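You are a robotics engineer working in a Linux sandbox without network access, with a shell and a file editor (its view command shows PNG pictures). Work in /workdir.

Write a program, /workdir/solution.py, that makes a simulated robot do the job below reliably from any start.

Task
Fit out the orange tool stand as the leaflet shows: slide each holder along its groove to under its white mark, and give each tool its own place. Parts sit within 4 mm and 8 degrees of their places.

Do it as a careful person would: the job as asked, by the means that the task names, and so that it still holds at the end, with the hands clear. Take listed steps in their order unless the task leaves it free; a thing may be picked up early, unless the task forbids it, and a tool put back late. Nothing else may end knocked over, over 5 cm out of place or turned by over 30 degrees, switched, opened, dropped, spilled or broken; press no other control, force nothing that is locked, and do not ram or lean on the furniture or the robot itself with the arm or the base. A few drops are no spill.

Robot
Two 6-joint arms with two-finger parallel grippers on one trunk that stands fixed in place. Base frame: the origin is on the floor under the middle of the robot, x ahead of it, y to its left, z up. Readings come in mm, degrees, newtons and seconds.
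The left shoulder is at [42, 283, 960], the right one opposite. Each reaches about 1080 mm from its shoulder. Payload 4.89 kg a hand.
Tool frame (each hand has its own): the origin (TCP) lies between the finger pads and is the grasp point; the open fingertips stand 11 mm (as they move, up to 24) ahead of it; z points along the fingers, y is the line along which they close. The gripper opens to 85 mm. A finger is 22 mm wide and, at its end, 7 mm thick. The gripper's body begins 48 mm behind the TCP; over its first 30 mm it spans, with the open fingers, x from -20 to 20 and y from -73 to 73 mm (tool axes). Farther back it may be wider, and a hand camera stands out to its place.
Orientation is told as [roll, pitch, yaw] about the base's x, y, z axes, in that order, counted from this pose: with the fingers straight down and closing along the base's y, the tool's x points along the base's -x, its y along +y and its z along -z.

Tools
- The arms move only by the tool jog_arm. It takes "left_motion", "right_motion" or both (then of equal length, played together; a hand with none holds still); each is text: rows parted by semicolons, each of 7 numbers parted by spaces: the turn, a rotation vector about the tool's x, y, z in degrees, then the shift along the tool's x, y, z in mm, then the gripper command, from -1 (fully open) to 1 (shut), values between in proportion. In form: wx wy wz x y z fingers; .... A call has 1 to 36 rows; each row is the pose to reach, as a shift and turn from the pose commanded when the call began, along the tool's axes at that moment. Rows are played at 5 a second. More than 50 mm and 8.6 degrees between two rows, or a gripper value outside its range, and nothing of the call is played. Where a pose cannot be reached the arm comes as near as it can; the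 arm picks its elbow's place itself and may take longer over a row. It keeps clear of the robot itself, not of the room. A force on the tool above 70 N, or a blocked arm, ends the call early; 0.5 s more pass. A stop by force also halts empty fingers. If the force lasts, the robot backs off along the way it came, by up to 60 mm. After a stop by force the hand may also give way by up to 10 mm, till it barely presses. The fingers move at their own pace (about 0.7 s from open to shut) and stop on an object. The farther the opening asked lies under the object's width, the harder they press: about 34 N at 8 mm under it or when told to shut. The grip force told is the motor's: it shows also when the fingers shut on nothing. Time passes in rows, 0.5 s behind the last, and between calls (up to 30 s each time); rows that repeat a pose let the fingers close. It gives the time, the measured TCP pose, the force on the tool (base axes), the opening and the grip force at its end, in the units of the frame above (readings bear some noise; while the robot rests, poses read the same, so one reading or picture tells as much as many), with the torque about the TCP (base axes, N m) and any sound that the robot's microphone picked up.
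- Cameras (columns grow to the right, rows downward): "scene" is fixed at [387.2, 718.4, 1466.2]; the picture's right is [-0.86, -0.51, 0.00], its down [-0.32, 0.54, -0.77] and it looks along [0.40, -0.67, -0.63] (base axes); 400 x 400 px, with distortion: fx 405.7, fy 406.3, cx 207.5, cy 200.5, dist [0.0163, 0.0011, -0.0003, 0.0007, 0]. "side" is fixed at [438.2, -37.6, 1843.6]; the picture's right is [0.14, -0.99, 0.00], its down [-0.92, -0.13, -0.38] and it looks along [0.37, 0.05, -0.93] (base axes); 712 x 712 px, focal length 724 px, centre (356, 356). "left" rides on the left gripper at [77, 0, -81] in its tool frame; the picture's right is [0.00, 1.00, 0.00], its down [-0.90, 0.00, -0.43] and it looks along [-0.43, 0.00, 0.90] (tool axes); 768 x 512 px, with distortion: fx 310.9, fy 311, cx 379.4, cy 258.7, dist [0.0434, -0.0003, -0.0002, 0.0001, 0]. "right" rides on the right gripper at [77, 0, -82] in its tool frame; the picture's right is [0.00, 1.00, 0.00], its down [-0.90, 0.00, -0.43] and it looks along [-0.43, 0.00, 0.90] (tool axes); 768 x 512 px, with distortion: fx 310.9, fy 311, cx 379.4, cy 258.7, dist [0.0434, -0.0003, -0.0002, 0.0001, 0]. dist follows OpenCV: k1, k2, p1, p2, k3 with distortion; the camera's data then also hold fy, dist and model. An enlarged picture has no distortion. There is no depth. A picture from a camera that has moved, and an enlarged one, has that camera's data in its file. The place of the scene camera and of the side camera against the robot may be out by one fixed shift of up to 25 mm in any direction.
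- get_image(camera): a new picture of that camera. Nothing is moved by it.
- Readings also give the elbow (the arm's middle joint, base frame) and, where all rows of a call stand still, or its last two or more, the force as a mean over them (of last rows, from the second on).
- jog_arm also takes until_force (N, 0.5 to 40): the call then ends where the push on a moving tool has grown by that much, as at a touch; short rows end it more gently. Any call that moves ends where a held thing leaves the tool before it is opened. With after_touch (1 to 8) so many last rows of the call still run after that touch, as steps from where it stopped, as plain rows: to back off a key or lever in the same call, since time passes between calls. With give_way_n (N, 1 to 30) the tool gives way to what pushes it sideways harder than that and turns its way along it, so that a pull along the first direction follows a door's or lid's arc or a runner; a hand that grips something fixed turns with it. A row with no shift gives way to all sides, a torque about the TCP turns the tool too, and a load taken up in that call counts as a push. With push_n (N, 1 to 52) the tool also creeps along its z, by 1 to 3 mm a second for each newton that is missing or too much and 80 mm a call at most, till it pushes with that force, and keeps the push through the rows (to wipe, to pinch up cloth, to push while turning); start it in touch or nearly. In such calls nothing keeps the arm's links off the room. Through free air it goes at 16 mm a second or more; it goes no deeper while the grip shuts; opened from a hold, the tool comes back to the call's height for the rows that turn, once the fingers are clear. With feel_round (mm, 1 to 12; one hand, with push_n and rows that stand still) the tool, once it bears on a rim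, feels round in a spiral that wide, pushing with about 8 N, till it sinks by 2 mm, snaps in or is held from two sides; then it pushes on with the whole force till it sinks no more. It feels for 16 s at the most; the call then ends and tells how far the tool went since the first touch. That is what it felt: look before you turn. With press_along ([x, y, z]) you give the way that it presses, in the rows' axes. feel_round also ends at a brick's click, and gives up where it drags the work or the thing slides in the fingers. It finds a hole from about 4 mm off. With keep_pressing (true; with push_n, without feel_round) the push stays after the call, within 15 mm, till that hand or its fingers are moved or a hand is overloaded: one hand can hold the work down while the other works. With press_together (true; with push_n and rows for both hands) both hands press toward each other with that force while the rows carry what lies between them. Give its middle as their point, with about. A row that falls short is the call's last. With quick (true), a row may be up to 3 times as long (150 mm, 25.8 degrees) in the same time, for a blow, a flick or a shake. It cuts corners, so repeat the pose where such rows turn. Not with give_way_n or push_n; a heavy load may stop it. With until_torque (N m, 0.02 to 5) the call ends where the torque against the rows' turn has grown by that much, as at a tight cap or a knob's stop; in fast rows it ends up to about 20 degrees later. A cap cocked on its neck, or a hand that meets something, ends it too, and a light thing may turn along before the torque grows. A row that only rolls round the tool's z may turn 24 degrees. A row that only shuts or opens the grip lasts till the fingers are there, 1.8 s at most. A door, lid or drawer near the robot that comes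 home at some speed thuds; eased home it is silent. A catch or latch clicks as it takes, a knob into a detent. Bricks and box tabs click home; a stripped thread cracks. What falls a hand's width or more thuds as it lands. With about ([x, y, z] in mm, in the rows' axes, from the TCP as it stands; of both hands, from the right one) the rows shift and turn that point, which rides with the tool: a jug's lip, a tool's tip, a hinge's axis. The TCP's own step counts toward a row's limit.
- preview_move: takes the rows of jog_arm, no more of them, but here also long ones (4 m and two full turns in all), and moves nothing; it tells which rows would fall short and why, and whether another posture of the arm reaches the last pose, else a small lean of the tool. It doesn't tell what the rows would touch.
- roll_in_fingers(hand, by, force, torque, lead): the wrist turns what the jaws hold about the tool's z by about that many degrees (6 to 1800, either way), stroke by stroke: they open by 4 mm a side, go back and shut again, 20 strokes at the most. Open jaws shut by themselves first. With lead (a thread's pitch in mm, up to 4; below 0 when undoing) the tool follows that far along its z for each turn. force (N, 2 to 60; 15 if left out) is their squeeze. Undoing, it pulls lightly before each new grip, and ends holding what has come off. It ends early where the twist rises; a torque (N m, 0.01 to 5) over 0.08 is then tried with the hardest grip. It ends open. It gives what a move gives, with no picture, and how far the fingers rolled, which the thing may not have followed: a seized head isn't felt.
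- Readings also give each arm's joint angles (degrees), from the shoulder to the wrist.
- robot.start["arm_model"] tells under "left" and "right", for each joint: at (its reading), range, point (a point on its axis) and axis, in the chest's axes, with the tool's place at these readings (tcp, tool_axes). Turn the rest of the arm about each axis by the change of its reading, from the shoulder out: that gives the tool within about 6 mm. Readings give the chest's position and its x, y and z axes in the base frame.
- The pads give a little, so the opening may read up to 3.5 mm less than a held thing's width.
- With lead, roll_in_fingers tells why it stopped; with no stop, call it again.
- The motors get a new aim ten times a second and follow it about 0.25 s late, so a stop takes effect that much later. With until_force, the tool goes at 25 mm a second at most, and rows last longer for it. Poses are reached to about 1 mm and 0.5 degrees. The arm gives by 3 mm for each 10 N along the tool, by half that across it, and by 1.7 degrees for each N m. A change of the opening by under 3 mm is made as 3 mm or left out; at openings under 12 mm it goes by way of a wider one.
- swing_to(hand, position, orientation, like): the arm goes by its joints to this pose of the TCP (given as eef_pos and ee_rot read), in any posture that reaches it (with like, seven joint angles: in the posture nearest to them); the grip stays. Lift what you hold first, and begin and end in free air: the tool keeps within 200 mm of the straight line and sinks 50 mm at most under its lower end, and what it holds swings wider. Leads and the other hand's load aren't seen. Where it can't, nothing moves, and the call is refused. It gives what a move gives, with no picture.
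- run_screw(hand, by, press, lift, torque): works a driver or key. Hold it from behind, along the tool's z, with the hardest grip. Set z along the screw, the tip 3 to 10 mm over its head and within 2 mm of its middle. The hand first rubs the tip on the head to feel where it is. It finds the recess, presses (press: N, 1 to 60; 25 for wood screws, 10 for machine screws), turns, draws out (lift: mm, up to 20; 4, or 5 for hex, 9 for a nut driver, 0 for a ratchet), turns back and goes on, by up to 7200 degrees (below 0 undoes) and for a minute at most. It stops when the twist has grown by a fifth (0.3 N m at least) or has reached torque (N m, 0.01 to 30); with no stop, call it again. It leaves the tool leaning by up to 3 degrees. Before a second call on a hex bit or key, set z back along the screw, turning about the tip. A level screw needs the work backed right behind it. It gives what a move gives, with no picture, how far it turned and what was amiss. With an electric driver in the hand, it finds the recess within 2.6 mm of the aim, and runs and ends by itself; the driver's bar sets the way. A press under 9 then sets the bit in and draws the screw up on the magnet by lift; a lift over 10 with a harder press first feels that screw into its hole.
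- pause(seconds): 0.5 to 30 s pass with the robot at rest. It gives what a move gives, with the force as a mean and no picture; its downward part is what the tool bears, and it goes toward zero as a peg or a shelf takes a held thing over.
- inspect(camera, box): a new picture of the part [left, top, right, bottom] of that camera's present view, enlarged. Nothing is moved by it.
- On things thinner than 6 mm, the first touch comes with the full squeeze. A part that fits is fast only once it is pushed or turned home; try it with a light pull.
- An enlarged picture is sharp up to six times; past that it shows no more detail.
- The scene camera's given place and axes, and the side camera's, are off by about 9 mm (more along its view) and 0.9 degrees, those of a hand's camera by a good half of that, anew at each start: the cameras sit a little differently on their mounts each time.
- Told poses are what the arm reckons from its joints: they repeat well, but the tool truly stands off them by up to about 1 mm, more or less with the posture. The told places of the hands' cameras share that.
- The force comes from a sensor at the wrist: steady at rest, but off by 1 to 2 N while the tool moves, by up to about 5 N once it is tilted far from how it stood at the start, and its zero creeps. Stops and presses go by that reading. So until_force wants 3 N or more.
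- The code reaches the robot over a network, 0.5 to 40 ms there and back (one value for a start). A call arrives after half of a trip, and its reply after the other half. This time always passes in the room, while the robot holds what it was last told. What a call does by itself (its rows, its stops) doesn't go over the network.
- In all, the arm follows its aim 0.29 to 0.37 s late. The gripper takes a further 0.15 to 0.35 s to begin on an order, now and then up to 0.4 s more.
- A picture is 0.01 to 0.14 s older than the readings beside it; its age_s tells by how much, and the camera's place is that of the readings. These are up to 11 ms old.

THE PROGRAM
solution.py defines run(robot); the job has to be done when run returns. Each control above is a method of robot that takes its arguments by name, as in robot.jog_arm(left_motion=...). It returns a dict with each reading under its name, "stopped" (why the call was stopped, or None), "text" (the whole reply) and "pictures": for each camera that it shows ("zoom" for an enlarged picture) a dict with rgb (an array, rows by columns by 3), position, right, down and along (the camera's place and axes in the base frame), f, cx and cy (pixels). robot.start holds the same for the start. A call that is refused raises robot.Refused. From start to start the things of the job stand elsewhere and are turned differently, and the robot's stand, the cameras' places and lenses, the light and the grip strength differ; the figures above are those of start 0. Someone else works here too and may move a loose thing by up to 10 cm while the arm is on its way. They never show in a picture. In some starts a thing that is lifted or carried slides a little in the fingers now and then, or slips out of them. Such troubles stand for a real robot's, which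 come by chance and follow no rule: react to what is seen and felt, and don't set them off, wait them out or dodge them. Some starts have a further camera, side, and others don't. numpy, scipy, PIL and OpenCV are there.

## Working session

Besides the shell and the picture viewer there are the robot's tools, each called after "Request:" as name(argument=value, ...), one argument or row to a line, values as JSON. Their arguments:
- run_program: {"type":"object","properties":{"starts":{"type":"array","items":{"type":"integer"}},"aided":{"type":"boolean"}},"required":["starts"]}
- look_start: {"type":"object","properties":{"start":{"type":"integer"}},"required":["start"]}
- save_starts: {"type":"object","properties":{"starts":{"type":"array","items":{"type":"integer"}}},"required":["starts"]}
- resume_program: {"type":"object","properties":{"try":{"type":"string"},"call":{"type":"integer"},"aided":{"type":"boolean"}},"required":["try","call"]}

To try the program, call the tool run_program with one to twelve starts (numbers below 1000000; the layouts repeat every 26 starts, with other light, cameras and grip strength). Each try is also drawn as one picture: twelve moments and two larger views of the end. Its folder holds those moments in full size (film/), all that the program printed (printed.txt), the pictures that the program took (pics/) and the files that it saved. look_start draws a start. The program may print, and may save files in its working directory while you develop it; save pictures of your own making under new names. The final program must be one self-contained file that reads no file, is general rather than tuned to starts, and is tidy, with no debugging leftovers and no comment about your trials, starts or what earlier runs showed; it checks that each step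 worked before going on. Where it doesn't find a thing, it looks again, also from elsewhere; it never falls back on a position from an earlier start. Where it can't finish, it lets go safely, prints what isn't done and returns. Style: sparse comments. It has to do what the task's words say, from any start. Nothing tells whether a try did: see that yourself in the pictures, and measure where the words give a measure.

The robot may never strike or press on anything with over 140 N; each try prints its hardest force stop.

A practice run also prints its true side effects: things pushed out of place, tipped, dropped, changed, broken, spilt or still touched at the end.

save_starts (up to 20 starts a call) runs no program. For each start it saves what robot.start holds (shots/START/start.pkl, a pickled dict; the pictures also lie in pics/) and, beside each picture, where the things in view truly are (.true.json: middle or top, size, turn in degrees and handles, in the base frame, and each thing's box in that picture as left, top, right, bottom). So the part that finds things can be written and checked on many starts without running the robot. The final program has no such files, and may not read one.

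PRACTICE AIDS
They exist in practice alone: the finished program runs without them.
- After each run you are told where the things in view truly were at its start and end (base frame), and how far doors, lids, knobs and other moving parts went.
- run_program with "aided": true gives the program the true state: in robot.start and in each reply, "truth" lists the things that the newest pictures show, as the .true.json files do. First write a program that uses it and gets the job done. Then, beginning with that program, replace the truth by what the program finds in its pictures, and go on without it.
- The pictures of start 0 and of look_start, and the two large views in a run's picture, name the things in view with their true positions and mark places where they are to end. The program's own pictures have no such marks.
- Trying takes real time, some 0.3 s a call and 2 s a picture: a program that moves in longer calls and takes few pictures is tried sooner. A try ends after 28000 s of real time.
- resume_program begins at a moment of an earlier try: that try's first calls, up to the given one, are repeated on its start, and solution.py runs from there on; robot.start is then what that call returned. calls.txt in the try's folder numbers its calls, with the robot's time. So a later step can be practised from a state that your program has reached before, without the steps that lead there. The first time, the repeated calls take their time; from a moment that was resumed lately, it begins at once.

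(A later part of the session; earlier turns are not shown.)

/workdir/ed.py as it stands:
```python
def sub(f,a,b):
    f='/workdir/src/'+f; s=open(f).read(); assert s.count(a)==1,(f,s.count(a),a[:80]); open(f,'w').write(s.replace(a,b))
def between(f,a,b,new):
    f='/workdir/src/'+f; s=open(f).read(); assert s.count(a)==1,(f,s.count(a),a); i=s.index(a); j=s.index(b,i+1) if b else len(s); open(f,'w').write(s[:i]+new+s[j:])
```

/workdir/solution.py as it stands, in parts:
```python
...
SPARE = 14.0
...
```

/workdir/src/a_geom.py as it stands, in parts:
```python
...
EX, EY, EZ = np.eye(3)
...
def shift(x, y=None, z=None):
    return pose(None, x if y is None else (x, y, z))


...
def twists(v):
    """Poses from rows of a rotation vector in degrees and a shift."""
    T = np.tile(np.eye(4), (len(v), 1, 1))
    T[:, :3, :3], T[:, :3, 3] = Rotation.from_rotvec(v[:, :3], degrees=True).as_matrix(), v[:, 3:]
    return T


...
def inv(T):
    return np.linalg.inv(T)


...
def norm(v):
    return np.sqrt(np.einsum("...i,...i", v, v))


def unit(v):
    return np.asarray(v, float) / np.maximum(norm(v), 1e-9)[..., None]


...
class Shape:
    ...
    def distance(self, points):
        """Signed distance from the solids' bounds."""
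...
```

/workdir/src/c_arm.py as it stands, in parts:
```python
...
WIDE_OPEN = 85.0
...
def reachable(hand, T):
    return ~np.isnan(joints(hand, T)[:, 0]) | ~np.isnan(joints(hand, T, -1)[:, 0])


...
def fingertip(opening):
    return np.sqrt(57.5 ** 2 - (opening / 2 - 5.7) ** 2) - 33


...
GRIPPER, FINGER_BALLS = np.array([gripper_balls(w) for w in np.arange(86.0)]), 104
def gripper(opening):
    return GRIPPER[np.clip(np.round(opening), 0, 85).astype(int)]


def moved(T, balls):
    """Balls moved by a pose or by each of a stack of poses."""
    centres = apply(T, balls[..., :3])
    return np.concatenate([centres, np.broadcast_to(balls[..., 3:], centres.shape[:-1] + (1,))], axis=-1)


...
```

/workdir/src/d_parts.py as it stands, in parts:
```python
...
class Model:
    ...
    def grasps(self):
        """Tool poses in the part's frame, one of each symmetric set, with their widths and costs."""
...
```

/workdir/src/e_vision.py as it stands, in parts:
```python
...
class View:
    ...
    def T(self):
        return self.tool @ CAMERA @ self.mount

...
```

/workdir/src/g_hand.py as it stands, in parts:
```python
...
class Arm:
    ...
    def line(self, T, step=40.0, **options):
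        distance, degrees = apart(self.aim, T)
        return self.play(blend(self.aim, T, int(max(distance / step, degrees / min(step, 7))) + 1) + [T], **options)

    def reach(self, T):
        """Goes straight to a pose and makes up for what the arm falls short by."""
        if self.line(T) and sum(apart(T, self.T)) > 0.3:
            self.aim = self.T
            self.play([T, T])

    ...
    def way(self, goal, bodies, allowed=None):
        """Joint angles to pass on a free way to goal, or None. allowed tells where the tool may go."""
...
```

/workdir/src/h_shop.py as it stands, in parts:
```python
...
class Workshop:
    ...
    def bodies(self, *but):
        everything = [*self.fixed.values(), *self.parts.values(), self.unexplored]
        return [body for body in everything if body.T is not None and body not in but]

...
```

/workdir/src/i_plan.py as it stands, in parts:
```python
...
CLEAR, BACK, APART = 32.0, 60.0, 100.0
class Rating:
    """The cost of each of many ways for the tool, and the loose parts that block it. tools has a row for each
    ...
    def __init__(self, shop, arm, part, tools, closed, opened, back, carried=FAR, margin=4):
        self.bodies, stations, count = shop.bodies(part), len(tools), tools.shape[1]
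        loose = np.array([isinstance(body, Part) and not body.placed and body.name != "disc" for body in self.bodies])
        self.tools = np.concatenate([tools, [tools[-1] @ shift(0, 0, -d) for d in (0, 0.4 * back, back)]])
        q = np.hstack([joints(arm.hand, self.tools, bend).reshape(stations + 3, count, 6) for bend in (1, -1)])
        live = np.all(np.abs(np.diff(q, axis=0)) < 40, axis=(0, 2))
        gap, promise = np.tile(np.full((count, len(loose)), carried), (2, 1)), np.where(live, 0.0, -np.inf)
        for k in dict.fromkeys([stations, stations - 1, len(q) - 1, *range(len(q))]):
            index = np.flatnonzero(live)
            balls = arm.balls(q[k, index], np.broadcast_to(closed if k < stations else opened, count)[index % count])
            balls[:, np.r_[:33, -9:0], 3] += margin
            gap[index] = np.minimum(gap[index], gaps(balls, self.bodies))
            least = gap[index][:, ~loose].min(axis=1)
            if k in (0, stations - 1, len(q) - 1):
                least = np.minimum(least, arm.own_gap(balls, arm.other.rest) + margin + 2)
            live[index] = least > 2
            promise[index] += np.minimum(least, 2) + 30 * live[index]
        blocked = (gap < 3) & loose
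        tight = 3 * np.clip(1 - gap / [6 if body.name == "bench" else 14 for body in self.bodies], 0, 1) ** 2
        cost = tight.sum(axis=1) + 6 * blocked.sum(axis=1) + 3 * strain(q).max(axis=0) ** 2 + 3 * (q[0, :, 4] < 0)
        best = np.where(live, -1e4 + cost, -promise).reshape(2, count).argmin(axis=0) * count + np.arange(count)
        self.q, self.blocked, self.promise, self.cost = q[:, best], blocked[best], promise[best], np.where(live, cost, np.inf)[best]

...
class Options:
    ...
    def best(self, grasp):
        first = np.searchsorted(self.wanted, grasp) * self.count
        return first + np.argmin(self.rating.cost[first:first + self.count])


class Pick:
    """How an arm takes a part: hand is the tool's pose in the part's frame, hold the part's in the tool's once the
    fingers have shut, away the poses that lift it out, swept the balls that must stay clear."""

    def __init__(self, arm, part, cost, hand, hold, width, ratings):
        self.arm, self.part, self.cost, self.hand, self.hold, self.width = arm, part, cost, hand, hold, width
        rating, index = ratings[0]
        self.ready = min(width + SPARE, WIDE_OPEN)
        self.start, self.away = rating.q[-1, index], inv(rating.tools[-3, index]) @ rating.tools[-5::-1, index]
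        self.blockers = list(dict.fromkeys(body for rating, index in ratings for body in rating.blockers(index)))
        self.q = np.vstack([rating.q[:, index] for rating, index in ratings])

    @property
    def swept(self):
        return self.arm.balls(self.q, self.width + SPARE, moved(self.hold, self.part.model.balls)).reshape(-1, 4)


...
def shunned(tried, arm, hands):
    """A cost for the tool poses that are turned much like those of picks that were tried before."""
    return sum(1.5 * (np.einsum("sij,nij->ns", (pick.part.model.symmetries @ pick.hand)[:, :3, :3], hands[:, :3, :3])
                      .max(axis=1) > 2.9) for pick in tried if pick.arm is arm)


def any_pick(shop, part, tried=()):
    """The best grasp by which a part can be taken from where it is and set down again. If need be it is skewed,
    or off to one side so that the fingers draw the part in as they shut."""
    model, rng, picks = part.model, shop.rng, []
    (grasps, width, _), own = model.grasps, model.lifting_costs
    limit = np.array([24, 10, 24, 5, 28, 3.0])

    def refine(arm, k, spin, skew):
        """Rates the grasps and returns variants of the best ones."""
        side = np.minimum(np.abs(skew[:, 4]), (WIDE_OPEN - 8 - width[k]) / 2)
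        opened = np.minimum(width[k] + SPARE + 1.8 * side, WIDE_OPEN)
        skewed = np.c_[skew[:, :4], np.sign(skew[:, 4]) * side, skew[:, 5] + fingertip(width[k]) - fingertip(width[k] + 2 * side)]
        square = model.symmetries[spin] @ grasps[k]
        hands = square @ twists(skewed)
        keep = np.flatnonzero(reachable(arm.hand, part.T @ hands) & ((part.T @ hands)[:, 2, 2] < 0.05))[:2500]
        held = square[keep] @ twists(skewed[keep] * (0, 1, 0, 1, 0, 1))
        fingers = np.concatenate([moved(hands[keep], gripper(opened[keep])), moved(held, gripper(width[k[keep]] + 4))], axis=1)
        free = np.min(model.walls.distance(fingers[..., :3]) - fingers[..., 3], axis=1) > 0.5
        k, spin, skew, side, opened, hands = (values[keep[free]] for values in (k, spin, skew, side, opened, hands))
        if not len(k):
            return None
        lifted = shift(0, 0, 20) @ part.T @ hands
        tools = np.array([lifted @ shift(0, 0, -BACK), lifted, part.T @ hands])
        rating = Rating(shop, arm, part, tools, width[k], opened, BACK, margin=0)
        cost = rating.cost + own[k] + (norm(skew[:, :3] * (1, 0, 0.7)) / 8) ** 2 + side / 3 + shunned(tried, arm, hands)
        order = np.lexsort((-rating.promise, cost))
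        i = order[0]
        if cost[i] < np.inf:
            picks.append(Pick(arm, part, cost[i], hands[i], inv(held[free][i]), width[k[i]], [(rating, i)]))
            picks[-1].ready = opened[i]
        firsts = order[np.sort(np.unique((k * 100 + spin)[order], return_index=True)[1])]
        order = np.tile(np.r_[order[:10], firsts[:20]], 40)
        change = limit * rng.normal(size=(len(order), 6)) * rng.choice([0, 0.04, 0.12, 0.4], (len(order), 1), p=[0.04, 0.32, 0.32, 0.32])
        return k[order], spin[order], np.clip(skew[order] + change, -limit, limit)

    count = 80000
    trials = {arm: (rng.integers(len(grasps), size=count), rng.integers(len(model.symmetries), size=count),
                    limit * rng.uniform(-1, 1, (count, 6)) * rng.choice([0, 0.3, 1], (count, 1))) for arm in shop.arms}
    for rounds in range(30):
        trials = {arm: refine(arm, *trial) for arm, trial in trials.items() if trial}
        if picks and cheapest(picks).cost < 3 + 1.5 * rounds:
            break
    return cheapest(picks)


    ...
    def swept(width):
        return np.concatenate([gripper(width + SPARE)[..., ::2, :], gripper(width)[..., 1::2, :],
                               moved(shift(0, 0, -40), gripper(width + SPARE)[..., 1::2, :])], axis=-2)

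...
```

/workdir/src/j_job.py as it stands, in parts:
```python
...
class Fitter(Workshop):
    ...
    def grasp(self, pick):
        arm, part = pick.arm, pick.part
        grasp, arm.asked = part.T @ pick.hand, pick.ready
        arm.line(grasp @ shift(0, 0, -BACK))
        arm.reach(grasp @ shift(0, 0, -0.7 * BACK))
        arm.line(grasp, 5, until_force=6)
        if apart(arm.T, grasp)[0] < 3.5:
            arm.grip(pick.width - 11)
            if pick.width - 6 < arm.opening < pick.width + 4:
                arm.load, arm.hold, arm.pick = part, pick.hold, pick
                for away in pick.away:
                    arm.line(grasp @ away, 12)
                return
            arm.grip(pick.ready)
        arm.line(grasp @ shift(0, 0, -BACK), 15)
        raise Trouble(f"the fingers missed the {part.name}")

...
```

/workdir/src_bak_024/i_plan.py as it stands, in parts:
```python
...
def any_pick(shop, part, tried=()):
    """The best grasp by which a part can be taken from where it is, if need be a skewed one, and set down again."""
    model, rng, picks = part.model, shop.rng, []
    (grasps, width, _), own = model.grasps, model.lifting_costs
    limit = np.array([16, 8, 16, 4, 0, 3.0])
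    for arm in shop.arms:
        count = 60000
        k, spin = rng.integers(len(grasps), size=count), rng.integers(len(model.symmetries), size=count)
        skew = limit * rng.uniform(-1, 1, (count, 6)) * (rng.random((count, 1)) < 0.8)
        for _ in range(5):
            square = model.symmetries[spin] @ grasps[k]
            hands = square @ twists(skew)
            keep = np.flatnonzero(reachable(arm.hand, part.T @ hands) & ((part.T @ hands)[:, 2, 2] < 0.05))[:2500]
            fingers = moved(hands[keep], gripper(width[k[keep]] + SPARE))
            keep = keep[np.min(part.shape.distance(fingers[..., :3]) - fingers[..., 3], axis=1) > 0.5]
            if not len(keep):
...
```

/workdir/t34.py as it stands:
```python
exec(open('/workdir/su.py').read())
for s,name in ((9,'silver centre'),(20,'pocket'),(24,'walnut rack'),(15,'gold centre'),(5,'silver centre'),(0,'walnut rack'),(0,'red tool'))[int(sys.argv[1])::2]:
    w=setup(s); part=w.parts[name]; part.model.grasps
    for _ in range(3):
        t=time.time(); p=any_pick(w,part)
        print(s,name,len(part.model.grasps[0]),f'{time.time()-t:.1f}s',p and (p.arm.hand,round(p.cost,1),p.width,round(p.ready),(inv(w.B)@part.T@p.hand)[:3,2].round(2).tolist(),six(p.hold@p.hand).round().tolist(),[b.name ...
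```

```bash
cd /workdir && python3 - <<'E'
from ed import *
sub('i_plan.py',"""        self.tools = np.concatenate([tools, [tools[-1] @ shift(0, 0, -d) for d in (0, 0.4 * back, back)]])
""","""        back = np.c_[np.zeros((count, 3)), -back * tools[-1, :, :3, 2] if np.isscalar(back) else back]
        self.tools = np.concatenate([tools, [twists(share * back) @ tools[-1] for share in (0, 0.4, 1)]])
""")
sub('i_plan.py',"""at the last one the fingers open and draw back. carried are the load's gaps to the bodies.\"\"\"""",
"""at the last one the fingers open and draw back, by a length or a shift. carried are the load's
    gaps to the bodies.\"\"\"""")
sub('i_plan.py',"""        self.start, self.away = rating.q[-1, index], inv(rating.tools[-3, index]) @ rating.tools[-5::-1, index]
""","""        way = inv(rating.tools[-3, index]) @ rating.tools[:, index]
        self.start, self.back, self.away = rating.q[-1, index], way[-1, :3, 3], way[-5::-1]
""")
sub('i_plan.py',"""    fingers have shut, away the poses that lift it out, swept the balls that must stay clear.""","""    fingers have shut, back the shift from which it comes, away the poses that lift the part out.""")
sub('i_plan.py',"""    def swept(self):
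""","""    def swept(self):
        \"\"\"The balls that must stay clear.\"\"\"
""")
between('i_plan.py',"    limit = np.array([24, 10","        firsts = order[",'''    limit = np.array([24, 10, 24, 5, 28, 3, 1.0])

    def refine(arm, k, spin, skew):
        """Rates grasps with rows of a twist and a share of straight up in the way back. Returns variants of the best."""
        side = np.minimum(np.abs(skew[:, 4]), (WIDE_OPEN - 8 - width[k]) / 2)
        opened = np.minimum(width[k] + SPARE + 1.8 * side, WIDE_OPEN)
        skewed = np.c_[skew[:, :4], np.sign(skew[:, 4]) * side, skew[:, 5] + fingertip(width[k]) - fingertip(width[k] + 2 * side)]
        square = model.symmetries[spin] @ grasps[k]
        tools = part.T @ square @ twists(skewed)
        keep = np.flatnonzero(tools[:, 2, 2] < 0.05)
        keep = keep[reachable(arm.hand, tools[keep])][:2000]
        if not len(keep):
            return None
        k, spin, skew, side, opened, skewed, square, tools = (a[keep] for a in (k, spin, skew, side, opened, skewed, square, tools))
        hands, held, up = inv(part.T) @ tools, square @ twists(skewed * (0, 1, 0, 1, 0, 1)), np.abs(skew[:, 6:])
        back = BACK * unit(up * EZ - (1 - up) * tools[:, :3, 2])
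        fingers = moved(hands, gripper(opened))
        passing = [fingers[:, j::2] + share * np.c_[back @ part.T[:3, :3], 0 * k][:, None] for j, share in enumerate((0.2, 0.45))]
        fingers = np.concatenate([fingers, *passing, moved(held, gripper(width[k] + 4)[:, FINGER_BALLS:])], axis=1)
        scrape = np.maximum(0.5 - np.min(model.walls.distance(fingers[..., :3]) - fingers[..., 3], axis=1), 0)
        lifted = shift(0, 0, 20) @ tools
        rating = Rating(shop, arm, part, np.array([twists(np.c_[0 * back, back]) @ lifted, lifted, tools]), width[k], opened, back, margin=0)
        cost = rating.cost + own[k] + (norm(skew[:, :3] * (1, 0, 0.7)) / 8) ** 2 + side / 3 + up[:, 0] + shunned(tried, arm, hands)
        cost[scrape > 0] = np.inf
        order = np.lexsort((3 * scrape - rating.promise, cost))
        i = order[0]
        if cost[i] < np.inf:
            picks.append(Pick(arm, part, cost[i], hands[i], inv(held[i]), width[k[i]], [(rating, i)]))
            picks[-1].ready = opened[i]
''')
sub('i_plan.py',"""np.r_[order[:10], firsts[:20]], 40)
        change = limit * rng.normal(size=(len(order), 6))""","""np.r_[order[:8], firsts[:16]], 30)
        change = limit * rng.normal(size=(len(order), 7))""")
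sub('i_plan.py',"rng.uniform(-1, 1, (count, 6))","rng.uniform(-1, 1, (count, 7))")
sub('i_plan.py',"    count = 80000\n","    count = 60000\n")
sub('j_job.py',"""        arm.line(grasp @ shift(0, 0, -BACK))
        arm.reach(grasp @ shift(0, 0, -0.7 * BACK))
""","""        arm.line(grasp @ shift(pick.back))
        arm.reach(grasp @ shift(0.7 * pick.back))
""")
sub('j_job.py',"arm.line(grasp @ shift(0, 0, -BACK), 15)","arm.line(grasp @ shift(pick.back), 15)")
E
sed -i 's/six(p.hold@p.hand).round().tolist(),/six(p.hold@p.hand).round().tolist(),p.back.round().tolist(),/; s/round(p.cost,1),p.width/int(p.cost),float(p.width)/' t34.py
export OMP_NUM_THREADS=1; python3 t34.py 0 > /tmp/a.txt & python3 t34.py 1; wait; cat /tmp/a.txt
```

```text
20 pocket 752 9.6s ('right', 17, 2.4, 37, [0.09, 0.58, -0.81], [-3.0, -0.0, 11.0, -0.0, -11.0, -0.0], [-33.0, 8.0, -49.0], [])
20 pocket 752 9.7s ('right', 17, 2.4, 29, [0.06, 0.63, -0.77], [-5.0, -0.0, 12.0, -0.0, -7.0, -0.0], [-36.0, 12.0, -46.0], [])
20 pocket 752 10.1s ('right', 16, 2.4, 32, [0.07, 0.61, -0.79], [-4.0, -0.0, 13.0, -0.0, -9.0, 0.0], [-35.0, 12.0, -47.0], [])
15 gold centre 190 6.8s None
15 gold centre 190 6.7s None
15 gold centre 190 6.3s None
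0 walnut rack 1144 2.6s ('left', 0, 44.0, 58, [0.22, 0.45, -0.87], [0.0, -0.0, -0.0, 0.0, -0.0, -0.0], [0.0, 0.0, -60.0], [])
0 walnut rack 1144 2.4s ('left', 0, 44.0, 58, [0.22, 0.45, -0.87], [0.0, -0.0, -0.0, 0.0, -0.0, -0.0], [0.0, 0.0, -60.0], [])
0 walnut rack 1144 2.3s ('left', 0, 44.0, 58, [0.22, 0.45, -0.87], [0.0, -0.0, -0.0, 0.0, -0.0, -0.0], [0.0, 0.0, -60.0], [])
9 silver centre 303 4.9s ('left', 12, 24.0, 72, [0.02, -0.82, -0.58], [-6.0, -0.0, -6.0, 0.0, 19.0, 0.0], [-49.0, -2.0, -35.0], [])
9 silver centre 303 5.6s ('left', 13, 24.0, 76, [0.03, -0.8, -0.59], [-7.0, -0.0, 1.0, 0.0, 21.0, 0.0], [-48.0, 5.0, -36.0], [])
9 silver centre 303 4.8s ('left', 12, 24.0, 72, [0.02, -0.82, -0.57], [6.0, -0.0, -3.0, 0.0, 19.0, 0.0], [-49.0, -6.0, -34.0], [])
24 walnut rack 1144 8.3s None
24 walnut rack 1144 7.7s None
24 walnut rack 1144 7.5s None
5 silver centre 303 8.2s None
5 silver centre 303 8.0s None
5 silver centre 303 6.8s None
0 red tool 212 2.1s ('left', 1, 24.6, 39, [-0.0, 0.0, -1.0], [-0.0, -0.0, 0.0, -0.0, 0.0, 0.0], [0.0, 0.0, -60.0], [])
0 red tool 212 1.9s ('left', 1, 24.6, 39, [-0.0, 0.0, -1.0], [-0.0, -0.0, 0.0, -0.0, 0.0, 0.0], [0.0, 0.0, -60.0], [])
0 red tool 212 2.1s ('left', 1, 24.6, 39, [-0.0, 0.0, -1.0], [-0.0, -0.0, 0.0, -0.0, 0.0, 0.0], [0.0, 0.0, -60.0], [])
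```

```bash
cd /workdir && ls && wc -l src/*.py && cat mall.sh && cat build.py && ls runs | tail -5
```

```text
ba.py
build.py
dev.py
dev_ins.py
dev_log.py
dev_short.py
dev_survey.py
dev_x.py
ed.py
lg.sh
lib.py
mall.sh
meas.py
mock.py
mont.py
pics
runs
shots
solution.py
src
src_bak_013
src_bak_015
src_bak_015ok
src_bak_019
src_bak_024
start0
su.py
t1.py
t10.py
t11.py
t12.py
t13.py
t14.py
t15.py
t16.py
t17.py
t18.py
t19.py
t2.py
t20.py
t21.py
t22.py
t23.py
t24.py
t25.py
t26.py
t27.py
t28.py
t29.py
t3.py
t30.py
t31.py
t32.py
t33.py
t34.py
t4.py
t5.py
t6.py
t7.py
t8.py
t9.py
tr.py
v.py
   223 src/a_geom.py
    46 src/b_stand.py
   145 src/c_arm.py
   226 src/d_parts.py
   208 src/e_vision.py
   115 src/f_search.py
   207 src/g_hand.py
   278 src/h_shop.py
   211 src/i_plan.py
   513 src/j_job.py
  2172 total
#!/bin/bash
cd /workdir; printf '%s\n' "$@" | OMP_NUM_THREADS=1 xargs -P 2 -I{} sh -c 'timeout 900 python3 mock.py {} > /tmp/mock_{}.txt 2>&1'; for s in "$@"; do (head -1 /tmp/mock_$s.txt; tail -n +2 /tmp/mock_$s.txt | tail -4) | cut -c1-${W:-700}; done
import glob,sys
src=''.join(open(f).read() for f in sorted(glob.glob('/workdir/src/[a-k]_*.py')))
for extra in sys.argv[1:]: src+='\n\n'+open(extra).read()
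open('/workdir/solution.py','w').write(src)
print(len(src.splitlines()),'lines')
022_start25
023_start13
023_start18
023_start25
024_start13
```

```bash
cd /workdir && cat src/a_geom.py src/b_stand.py src/c_arm.py
```

```text
"""Fits out the slatwall tool stand in the order of its leaflet. Lengths in mm, angles in degrees."""
import contextlib
import copy
import functools
import itertools

import cv2
import numpy as np
from scipy.optimize import least_squares
from scipy.sparse.csgraph import dijkstra
from scipy.spatial import ConvexHull
from scipy.spatial.distance import cdist
from scipy.spatial.transform import Rotation

HANDS = ("left", "right")
EX, EY, EZ = np.eye(3)


# ---------------------------------------------------------------- frames

def pose(R=None, p=(0, 0, 0)):
    T = np.eye(4)
    if R is not None:
        T[:3, :3] = R
    T[:3, 3] = p
    return T


def shift(x, y=None, z=None):
    return pose(None, x if y is None else (x, y, z))


def turn(axis, degrees):
    return pose(cv2.Rodrigues(np.radians(degrees) * np.asarray(axis, float))[0])


def twist(v):
    """Pose from a rotation vector in radians and a shift."""
    return pose(cv2.Rodrigues(np.array(v[:3], float))[0], v[3:])


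def twists(v):
    """Poses from rows of a rotation vector in degrees and a shift."""
    T = np.tile(np.eye(4), (len(v), 1, 1))
    T[:, :3, :3], T[:, :3, 3] = Rotation.from_rotvec(v[:, :3], degrees=True).as_matrix(), v[:, 3:]
    return T


def rotvec(R):
    return Rotation.from_matrix(R[:3, :3]).as_rotvec()


def inv(T):
    return np.linalg.inv(T)


def apply(T, points):
    """Moves points by a pose, or by each of a stack of poses."""
    origin = T[:3, 3] if T.ndim == 2 else T[..., None, :3, 3]
    return np.asarray(points) @ np.swapaxes(T[..., :3, :3], -1, -2) + origin


def norm(v):
    return np.sqrt(np.einsum("...i,...i", v, v))


def unit(v):
    return np.asarray(v, float) / np.maximum(norm(v), 1e-9)[..., None]


def angle(a, b):
    return np.degrees(np.arccos(np.clip(unit(a) @ unit(b), -1, 1)))


def apart(A, B):
    """Distance and angle between two poses."""
    cos = (np.sum(A[:3, :3] * B[:3, :3]) - 1) / 2
    return norm(A[:3, 3] - B[:3, 3]), np.degrees(np.arccos(np.clip(cos, -1, 1)))


def blend(A, B, n):
    """n poses on the straight way from A (left out) to B."""
    w = rotvec(A[:3, :3].T @ B[:3, :3])
    return [pose(A[:3, :3] @ cv2.Rodrigues(w * s)[0], A[:3, 3] + s * (B[:3, 3] - A[:3, 3]))
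            for s in np.arange(1, n + 1) / n]


def swing(a, b):
    """The least turn that takes direction a to direction b."""
    axis = np.cross(a, b)
    if norm(axis) < 1e-9:
        axis = np.cross(a, EX if abs(a[0]) < 0.9 else EY)
    return turn(unit(axis), angle(a, b))


# ---------------------------------------------------------------- shapes

class Solid:
    """A convex body with its faces, its edges and a bounding box or cylinder."""

    def __init__(self, points, frame=np.eye(4), round_=False):
        local = np.asarray(points, float)
        self.corners = apply(frame, local)
        hull = ConvexHull(self.corners)
        faces = hull.equations
        self.planes = np.unique(faces.round(3), axis=0)
        self.edges = []
        for i, (triangle, others) in enumerate(zip(hull.simplices, hull.neighbors)):
            for k, j in enumerate(others):
                if j > i and faces[i, :3] @ faces[j, :3] < 0.9999:
                    self.edges.append((*np.delete(triangle, k), faces[i, :3], faces[j, :3]))
        low, high = local.min(0), local.max(0)
        self.frame, self.half, self.round = frame @ shift((low + high) / 2), (high - low) / 2, round_
        if round_:
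            self.half[:2] = self.half[:2].max()


def box(x, y, z, frame=np.eye(4)):
    return Solid(list(itertools.product(x, y, z)), frame)


def ring(radius, z, sides=24):
    a = np.arange(sides) * 2 * np.pi / sides
    return np.c_[radius * np.cos(a), radius * np.sin(a), np.full(sides, float(z))]


def lathe(*profile, sides=24, frame=np.eye(4)):
    return Solid(np.vstack([ring(r, z, sides) for r, z in profile]), frame, True)


def outline(x, y, z, radius):
    """A level rectangle with rounded corners."""
    points = []
    for k, (i, j) in enumerate([(1, 1), (0, 1), (0, 0), (1, 0)]):
        a = np.radians(90 * k + np.linspace(0, 90, 5))
        middle = np.array([x[i] - radius * (2 * i - 1), y[j] - radius * (2 * j - 1), z])
        points.append(middle + radius * np.c_[np.cos(a), np.sin(a), 0 * a])
    return np.vstack(points)


class Shape:
    """Convex solids and closed lines on their faces, sampled along the edges. Plain solids show no edges;
    the lines of an orange shape run clockwise round its orange."""

    def __init__(self, solids, lines=(), spacing=3.0, plain=(), orange=False):
        self.solids, self.orange = list(solids) + list(plain), orange
        corners, edges = [], []
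        for solid in solids:
            edges += [(a + len(corners), b + len(corners), m, n) for a, b, m, n in solid.edges]
            corners += list(solid.corners)
        for points, normal in lines:
            k = len(corners)
            edges += [(k + i, k + (i + 1) % len(points), normal, normal) for i in range(len(points) - (len(points) == 2))]
            corners += list(points)
        self.corners = np.array(corners, float)
        self.extent = np.vstack([s.corners for s in self.solids])
        self.low, self.high = self.extent.min(0), self.extent.max(0)
        self.middle = (self.low + self.high) / 2
        self.radius = norm(self.extent - self.middle).max()
        if not edges:
            return
        a, b, m, n = (np.array(column) for column in zip(*edges))
        length = norm(self.corners[b] - self.corners[a])
        count = np.ceil(length / spacing).astype(int)
        edge = np.repeat(np.arange(len(a)), count)
        self.share = np.concatenate([(np.arange(c) + 0.5) / c for c in count])[:, None]
        self.ends = a[edge], b[edge]
        self.points = self.corners[a[edge]] * (1 - self.share) + self.corners[b[edge]] * self.share
        self.along = unit(self.corners[b] - self.corners[a])[edge]
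        self.normals = m[edge].astype(float), n[edge].astype(float)
        bend = np.sum(m * n, axis=1)[edge]
        self.sharp = (bend < 0.8) | (bend > 0.99999)
        self.weight = (length / count)[edge] / spacing
        m, n = self.normals
        self.weight[self.contains(self.points + 0.2 * m - 0.1 * n) | self.contains(self.points + 0.2 * n - 0.1 * m)] = 0

    def contains(self, points):
        return np.any([np.all(points @ s.planes[:, :3].T + s.planes[:, 3] < 0, axis=-1) for s in self.solids], axis=0)

    def distance(self, points):
        """Signed distance from the solids' bounds."""
        least = np.inf
        for solid in self.solids:
            local = np.abs((points - solid.frame[:3, 3]) @ solid.frame[:3, :3])
            if solid.round:
                local[..., 0] = local[..., 1] = np.hypot(local[..., 0], local[..., 1])
            out = (local - solid.half)[..., int(solid.round):]
            least = np.minimum(least, norm(np.maximum(out, 0)) + np.minimum(out.max(axis=-1), 0))
        return least

    def balls(self):
        """Rows of x, y, z and radius that fill the solids."""
        rows = []
        for solid in self.solids:
            r = np.clip(solid.half.min(), 3.5, 13)
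            span = np.maximum(solid.half - 0.8 * r, 0) * (solid.half > 1.05 * r)
            grid = np.array(list(itertools.product(*(np.linspace(-s, s, int(np.ceil(1.3 * s / r)) + 1) for s in span))))
            if solid.round:
                grid[:, :2] *= np.minimum(span[0] / np.maximum(norm(grid[:, :2]), 1e-6), 1)[:, None]
            rows.append(np.c_[apply(solid.frame, grid), np.full(len(grid), r)])
        return np.vstack(rows)

    def hides(self, eye, points, slack=0.4):
        """Which points lie behind or inside this shape, seen from eye (all in its own frame)."""
        hidden = np.zeros(len(points), bool)
        rays = points - eye
        reach = np.clip(rays @ (self.middle - eye) / np.sum(rays * rays, axis=1), 0, 1)
        near = np.flatnonzero(norm(eye + reach[:, None] * rays - self.middle) < self.radius)
        for solid in self.solids if len(near) else ():
            start = solid.planes[:, :3] @ eye + solid.planes[:, 3] + slack
            rate = rays[near] @ solid.planes[:, :3].T
            rate[np.abs(rate) < 1e-9] = 1e-9
            t = -start / rate
            enter = np.where(rate < 0, t, 0).max(axis=1)
            leave = np.where(rate > 0, t, 1).min(axis=1)
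            hidden[near] |= np.maximum(enter, 0) < np.minimum(leave, 1)
        return hidden

    def visible(self, eye):
        """Indices of the edge samples that show from eye."""
        a, b = (np.sum((eye - self.points) * n, axis=1) > 0 for n in self.normals)
        index = np.flatnonzero(np.where(self.sharp, a | b, a ^ b) & (self.weight > 0))
        return index[~self.hides(eye, self.points[index])]


# ---------------------------------------------------------------- the stand and the bench
# The stand's frame lies on the bench under the middle of the board's face: x into the board, y left, z up.

BOARD_END, BOARD_TOP = 230.0, 240.0
BOTTOM_GROOVE, MIDDLE_GROOVE, TOP_GROOVE = GROOVES = 48.7, 126.7, 204.7
MARKS = {"pocket": (-125.0, BOTTOM_GROOVE), "walnut rack": (35.0, MIDDLE_GROOVE), "beech rack": (160.0, TOP_GROOVE),
         "inner peg": (-75.0, TOP_GROOVE), "outer peg": (-178.0, TOP_GROOVE)}
MARK_CENTRES = np.array([(0, y, z + 20) for y, z in MARKS.values()])
BENCH_LOW, BENCH_HIGH = np.array([-282.0, -451.0]), np.array([205.0, 720.0])


def face_line(y, z):
    return np.array([(0, y[0], z[0]), (0, y[1], z[0]), (0, y[1], z[1]), (0, y[0], z[1])], float), -EX


def board_shape():
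    levels = [4.5] + [z + d for z in GROOVES for d in (-2.0, 9.2)] + [BOARD_TOP]
    slats = [face_line((-BOARD_END, BOARD_END), levels[i:i + 2]) for i in range(0, 8, 2)]
    marks = [face_line((y + 11.5, y - 11.5), (z - 6.8, z + 8.1)) for _, y, z in MARK_CENTRES]
    return Shape([], slats + marks, plain=[box((0, 18), (-BOARD_END, BOARD_END), (4, BOARD_TOP))], orange=True)


def plain(*solids):
    return Shape([], plain=solids)


def furniture():
    """What stands fixed around the board."""
    feet = [box((-121, 41), (y - 12, y + 12), (0, 5)) for y in (-195, 195)]
    posts = [box((18, 38), (y - 12, y + 12), (0, 232)) for y in (-195, 195)]
    leaflet = box((0, 60), (-252, 252), (-10, 305), shift(211, 0, 123) @ turn(EY, 27.8))
    holes = [(ring(7.7, 45) + (-46, 346 + y, 0), EZ) for y in (-58, 0, 58)]
    return {"bench": plain(box((-282, 411), (-451, 1400), (-60, 0))),
            "wall": plain(box((435, 600), (-1500, 1500), (0, 1500))),
            "board": board_shape(),
            "feet": Shape(feet),
            "posts": Shape(posts),
            "shelf": plain(box((208, 460), (-245, 245), (0, 110)), leaflet),
            "block": Shape([box((-66, -26), (261, 431), (0, 45))], holes),
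            "disc stand": Shape([box((-115, -75), (-419, -315), (0, 26))]),
            "clamp post": plain(box((-5, 45), (480, 530), (0, 142))),
            "bowl kit": plain(box((-240, -125), (483, 960), (0, 24)), box((-125, -85), (572, 960), (0, 24)),
                              lathe((66, 0), (66, 42), frame=shift(10, 635, 0)), box((-125, 65), (738, 960), (0, 50))),
            "bowl leaflet": plain(box((150, 420), (610, 1100), (0, 300)))}


# ---------------------------------------------------------------- the arms
# Joint angles are reckoned for the left arm; the right one is its mirror image.

SHOULDER = np.array([60.0, 420.0, 960.0])
JOINT_LOW = np.array([-100.0, -60, 9, -60, -158, -172])
JOINT_HIGH = np.array([110.0, 108, 158, 268, 158, 172])
LEAST_BEND = 16.0
FLIP = {"left": np.eye(4), "right": np.diag([1.0, -1, 1, 1])}
FINGERS_DOWN = pose(np.diag([-1.0, 1, -1]))
CAMERA = shift(77, 0, -81) @ turn(EY, -25.45) @ turn(EZ, 90)
WIDE_OPEN = 85.0


def chain(q):
    """For rows of joint angles: elbow, forearm's end, wrist, the elbow's axis and the tool's pose."""
    q1, q2, q3, q4, q5, q6 = np.radians(q).T[..., None]
    u, v = np.cos(q1) * EX - np.sin(q1) * EY, np.sin(q1) * EX + np.cos(q1) * EY
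    elbow = SHOULDER + 425 * (np.sin(q2) * u + np.cos(q2) * EZ)
    end = elbow + 392 * (np.sin(q2 + q3) * u + np.cos(q2 + q3) * EZ)
    a = q2 + q3 - q4
    w = np.cos(a) * u - np.sin(a) * EZ
    wrist = end - 134 * v + 100 * w
    z = -np.sin(q5) * (np.sin(a) * u + np.cos(a) * EZ) - np.cos(q5) * v
    x = np.sin(q6) * np.cross(z, w) - np.cos(q6) * w
    T = np.tile(np.eye(4), (len(q), 1, 1))
    T[:, :3] = np.stack([x, np.cross(z, x), z, wrist + 242 * z], axis=-1)
    return elbow, end, wrist, v, T


def tool_poses(hand, q):
    return FLIP[hand] @ chain(np.atleast_2d(q))[-1] @ FLIP[hand]


def joints(hand, T, bend=1):
    """Joint angles for a stack of tool poses with the wrist bent the usual way (1) or the other (-1); NaN where there
    are none."""
    T = FLIP[hand] @ np.reshape(T, (-1, 4, 4)) @ FLIP[hand]
    x, z = T[:, :3, 0], T[:, :3, 2]
    wrist = T[:, :3, 3] - 242 * z - SHOULDER
    with np.errstate(invalid="ignore"):
        q1 = -np.arctan2(wrist[:, 1], wrist[:, 0]) - np.arcsin(134 / norm(wrist[:, :2]))
        u = np.c_[np.cos(q1), -np.sin(q1), 0 * q1]
        q5 = bend * np.arccos(np.sum(z * np.cross(u, EZ), axis=1))
        a = np.arctan2(-bend * np.sum(z * u, axis=1), -bend * z[:, 2])
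        w = np.cos(a)[:, None] * u - np.sin(a)[:, None] * EZ
        q6 = np.arctan2(np.sum(x * np.cross(z, w), axis=1), -np.sum(x * w, axis=1))
        end = wrist - 100 * w
        out, up = np.sum(end * u, axis=1), end[:, 2]
        q3 = np.arccos((out ** 2 + up ** 2 - 425 ** 2 - 392 ** 2) / (2 * 425 * 392))
        q2 = np.arctan2(out, up) - np.arctan2(392 * np.sin(q3), 425 + 392 * np.cos(q3))
        q = np.degrees(np.c_[q1, q2, q3, (q2 + q3 - a + 1.2) % (2 * np.pi) - 1.2, q5, q6])
        q[~np.all((q >= JOINT_LOW) & (q <= JOINT_HIGH), axis=1) | (np.abs(q[:, 4]) < LEAST_BEND)] = np.nan
    return q


def reachable(hand, T):
    return ~np.isnan(joints(hand, T)[:, 0]) | ~np.isnan(joints(hand, T, -1)[:, 0])


def strain(q):
    """Grows from 0 toward 1 as a joint nears its limit or the arm or its wrist stretches out."""
    room = np.minimum(q - JOINT_LOW, JOINT_HIGH - q) / (10, 8, 25, 10, 15, 6)
    return np.clip(1 - np.minimum(room.min(axis=-1), (np.abs(q[..., 4]) - LEAST_BEND) / 15), 0, 1)


def fingertip(opening):
    return np.sqrt(57.5 ** 2 - (opening / 2 - 5.7) ** 2) - 33


def gripper_balls(opening):
    """The gripper with its camera as rows of x, y, z and radius."""
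    y, tip = opening / 2, fingertip(opening)
    outer, knuckle = (y + 19, tip - 51), (56 + 0.07 * opening, -64 - 0.27 * opening)
    links = [((y + 3.75, tip - 3.75), (y + 3.75, tip - 34), 7, (-7.3, -2.4, 2.4, 7.3), 3.75),
             ((y + 0.6, tip - 0.6), (y + 6.9, tip - 0.6), 2, (-10.4, 0, 10.4), 0.6),
             ((y + 9, tip - 12.5), outer, 6, (-6, 0, 6), 6.5),
             ((13.2, -77.5), (y + 7.5, tip - 44.5), 5, (-13, 0, 13), 6.5),
             (outer, knuckle, 4, (-4, 4), 9), (knuckle, (34, -86), 3, (0,), 12)]
    rows = [(x, side * b, c, r) for start, end, count, across, r in links
            for b, c in np.linspace(start, end, count) for x in across for side in (-1, 1)]
    rows += [(0, b, -69, 20) for b in (-20, 0, 20)] + [(0, 0, c, 39) for c in (-108, -128, -150)]
    return np.array(rows + [(84, 0, -98, 24), (57, 0, -113, 22), (-44, 0, -105, 25)])


GRIPPER, FINGER_BALLS = np.array([gripper_balls(w) for w in np.arange(86.0)]), 104


def gripper(opening):
    return GRIPPER[np.clip(np.round(opening), 0, 85).astype(int)]


def moved(T, balls):
    """Balls moved by a pose or by each of a stack of poses."""
    centres = apply(T, balls[..., :3])
    return np.concatenate([centres, np.broadcast_to(balls[..., 3:], centres.shape[:-1] + (1,))], axis=-1)


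def arm_balls(hand, q):
    """The links of the arm for rows of joint angles, from the shoulder out."""
    elbow, end, wrist, v, T = chain(q)
    z, knee = T[:, :3, 2], end - 134 * v
    links = [(SHOULDER - 138 * v, elbow - 138 * v, 7, 64), (elbow - 70 * v, elbow, 2, 62),
             (elbow - 7 * v, end - 7 * v, 11, 45), (end + 14 * v, knee, 5, 44),
             (1.22 * knee - 0.22 * wrist, wrist, 4, 44), (wrist - 22 * z, wrist + 68 * z, 4, 43)]
    centres = np.concatenate([np.linspace(a, b, n, axis=1) for a, b, n, _ in links], axis=1)
    radii = np.concatenate([np.full(n, r) for _, _, n, r in links])
    return np.dstack([centres * np.diag(FLIP[hand])[:3], np.tile(radii, (len(q), 1))])


def ball_gaps(a, b):
    """The least gap between two sets of balls, for each of a stack of them."""
    return (norm(a[..., None, :3] - b[..., None, :, :3]) - a[..., None, 3] - b[..., None, :, 3]).min(axis=(-1, -2))


FAR = 30.0


class Body:
    """A shape and, once it has been seen, its pose in the base frame."""

    def __init__(self, name, shape, T=None):
        self.name, self.shape, self.T = name, shape, T


def gaps(balls, bodies):
    """For each of a stack of ball sets, its gap to each body, up to FAR."""
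    result = np.full((len(balls), len(bodies)), FAR)
    if not balls.size:
        return result
    reach = balls[..., 3:] + FAR
    low, high = balls[..., :3] - reach, balls[..., :3] + reach
    lowest, highest = low.min(axis=1), high.max(axis=1)
    for k, body in enumerate(bodies):
        extent = apply(body.T, body.shape.extent)
        a, b = extent.min(0), extent.max(0)
        rows = np.flatnonzero(np.all((lowest < b) & (highest > a), axis=1))
        if len(rows):
            i, j = np.nonzero(low[rows, :, 2] < b[2])
            i = rows[i]
            near = np.all((low[i, j] < b) & (high[i, j] > a), axis=1)
            i, j = i[near], j[near]
            np.minimum.at(result[:, k], i, body.shape.distance(apply(inv(body.T), balls[i, j, :3])) - balls[i, j, 3])
    return result
```

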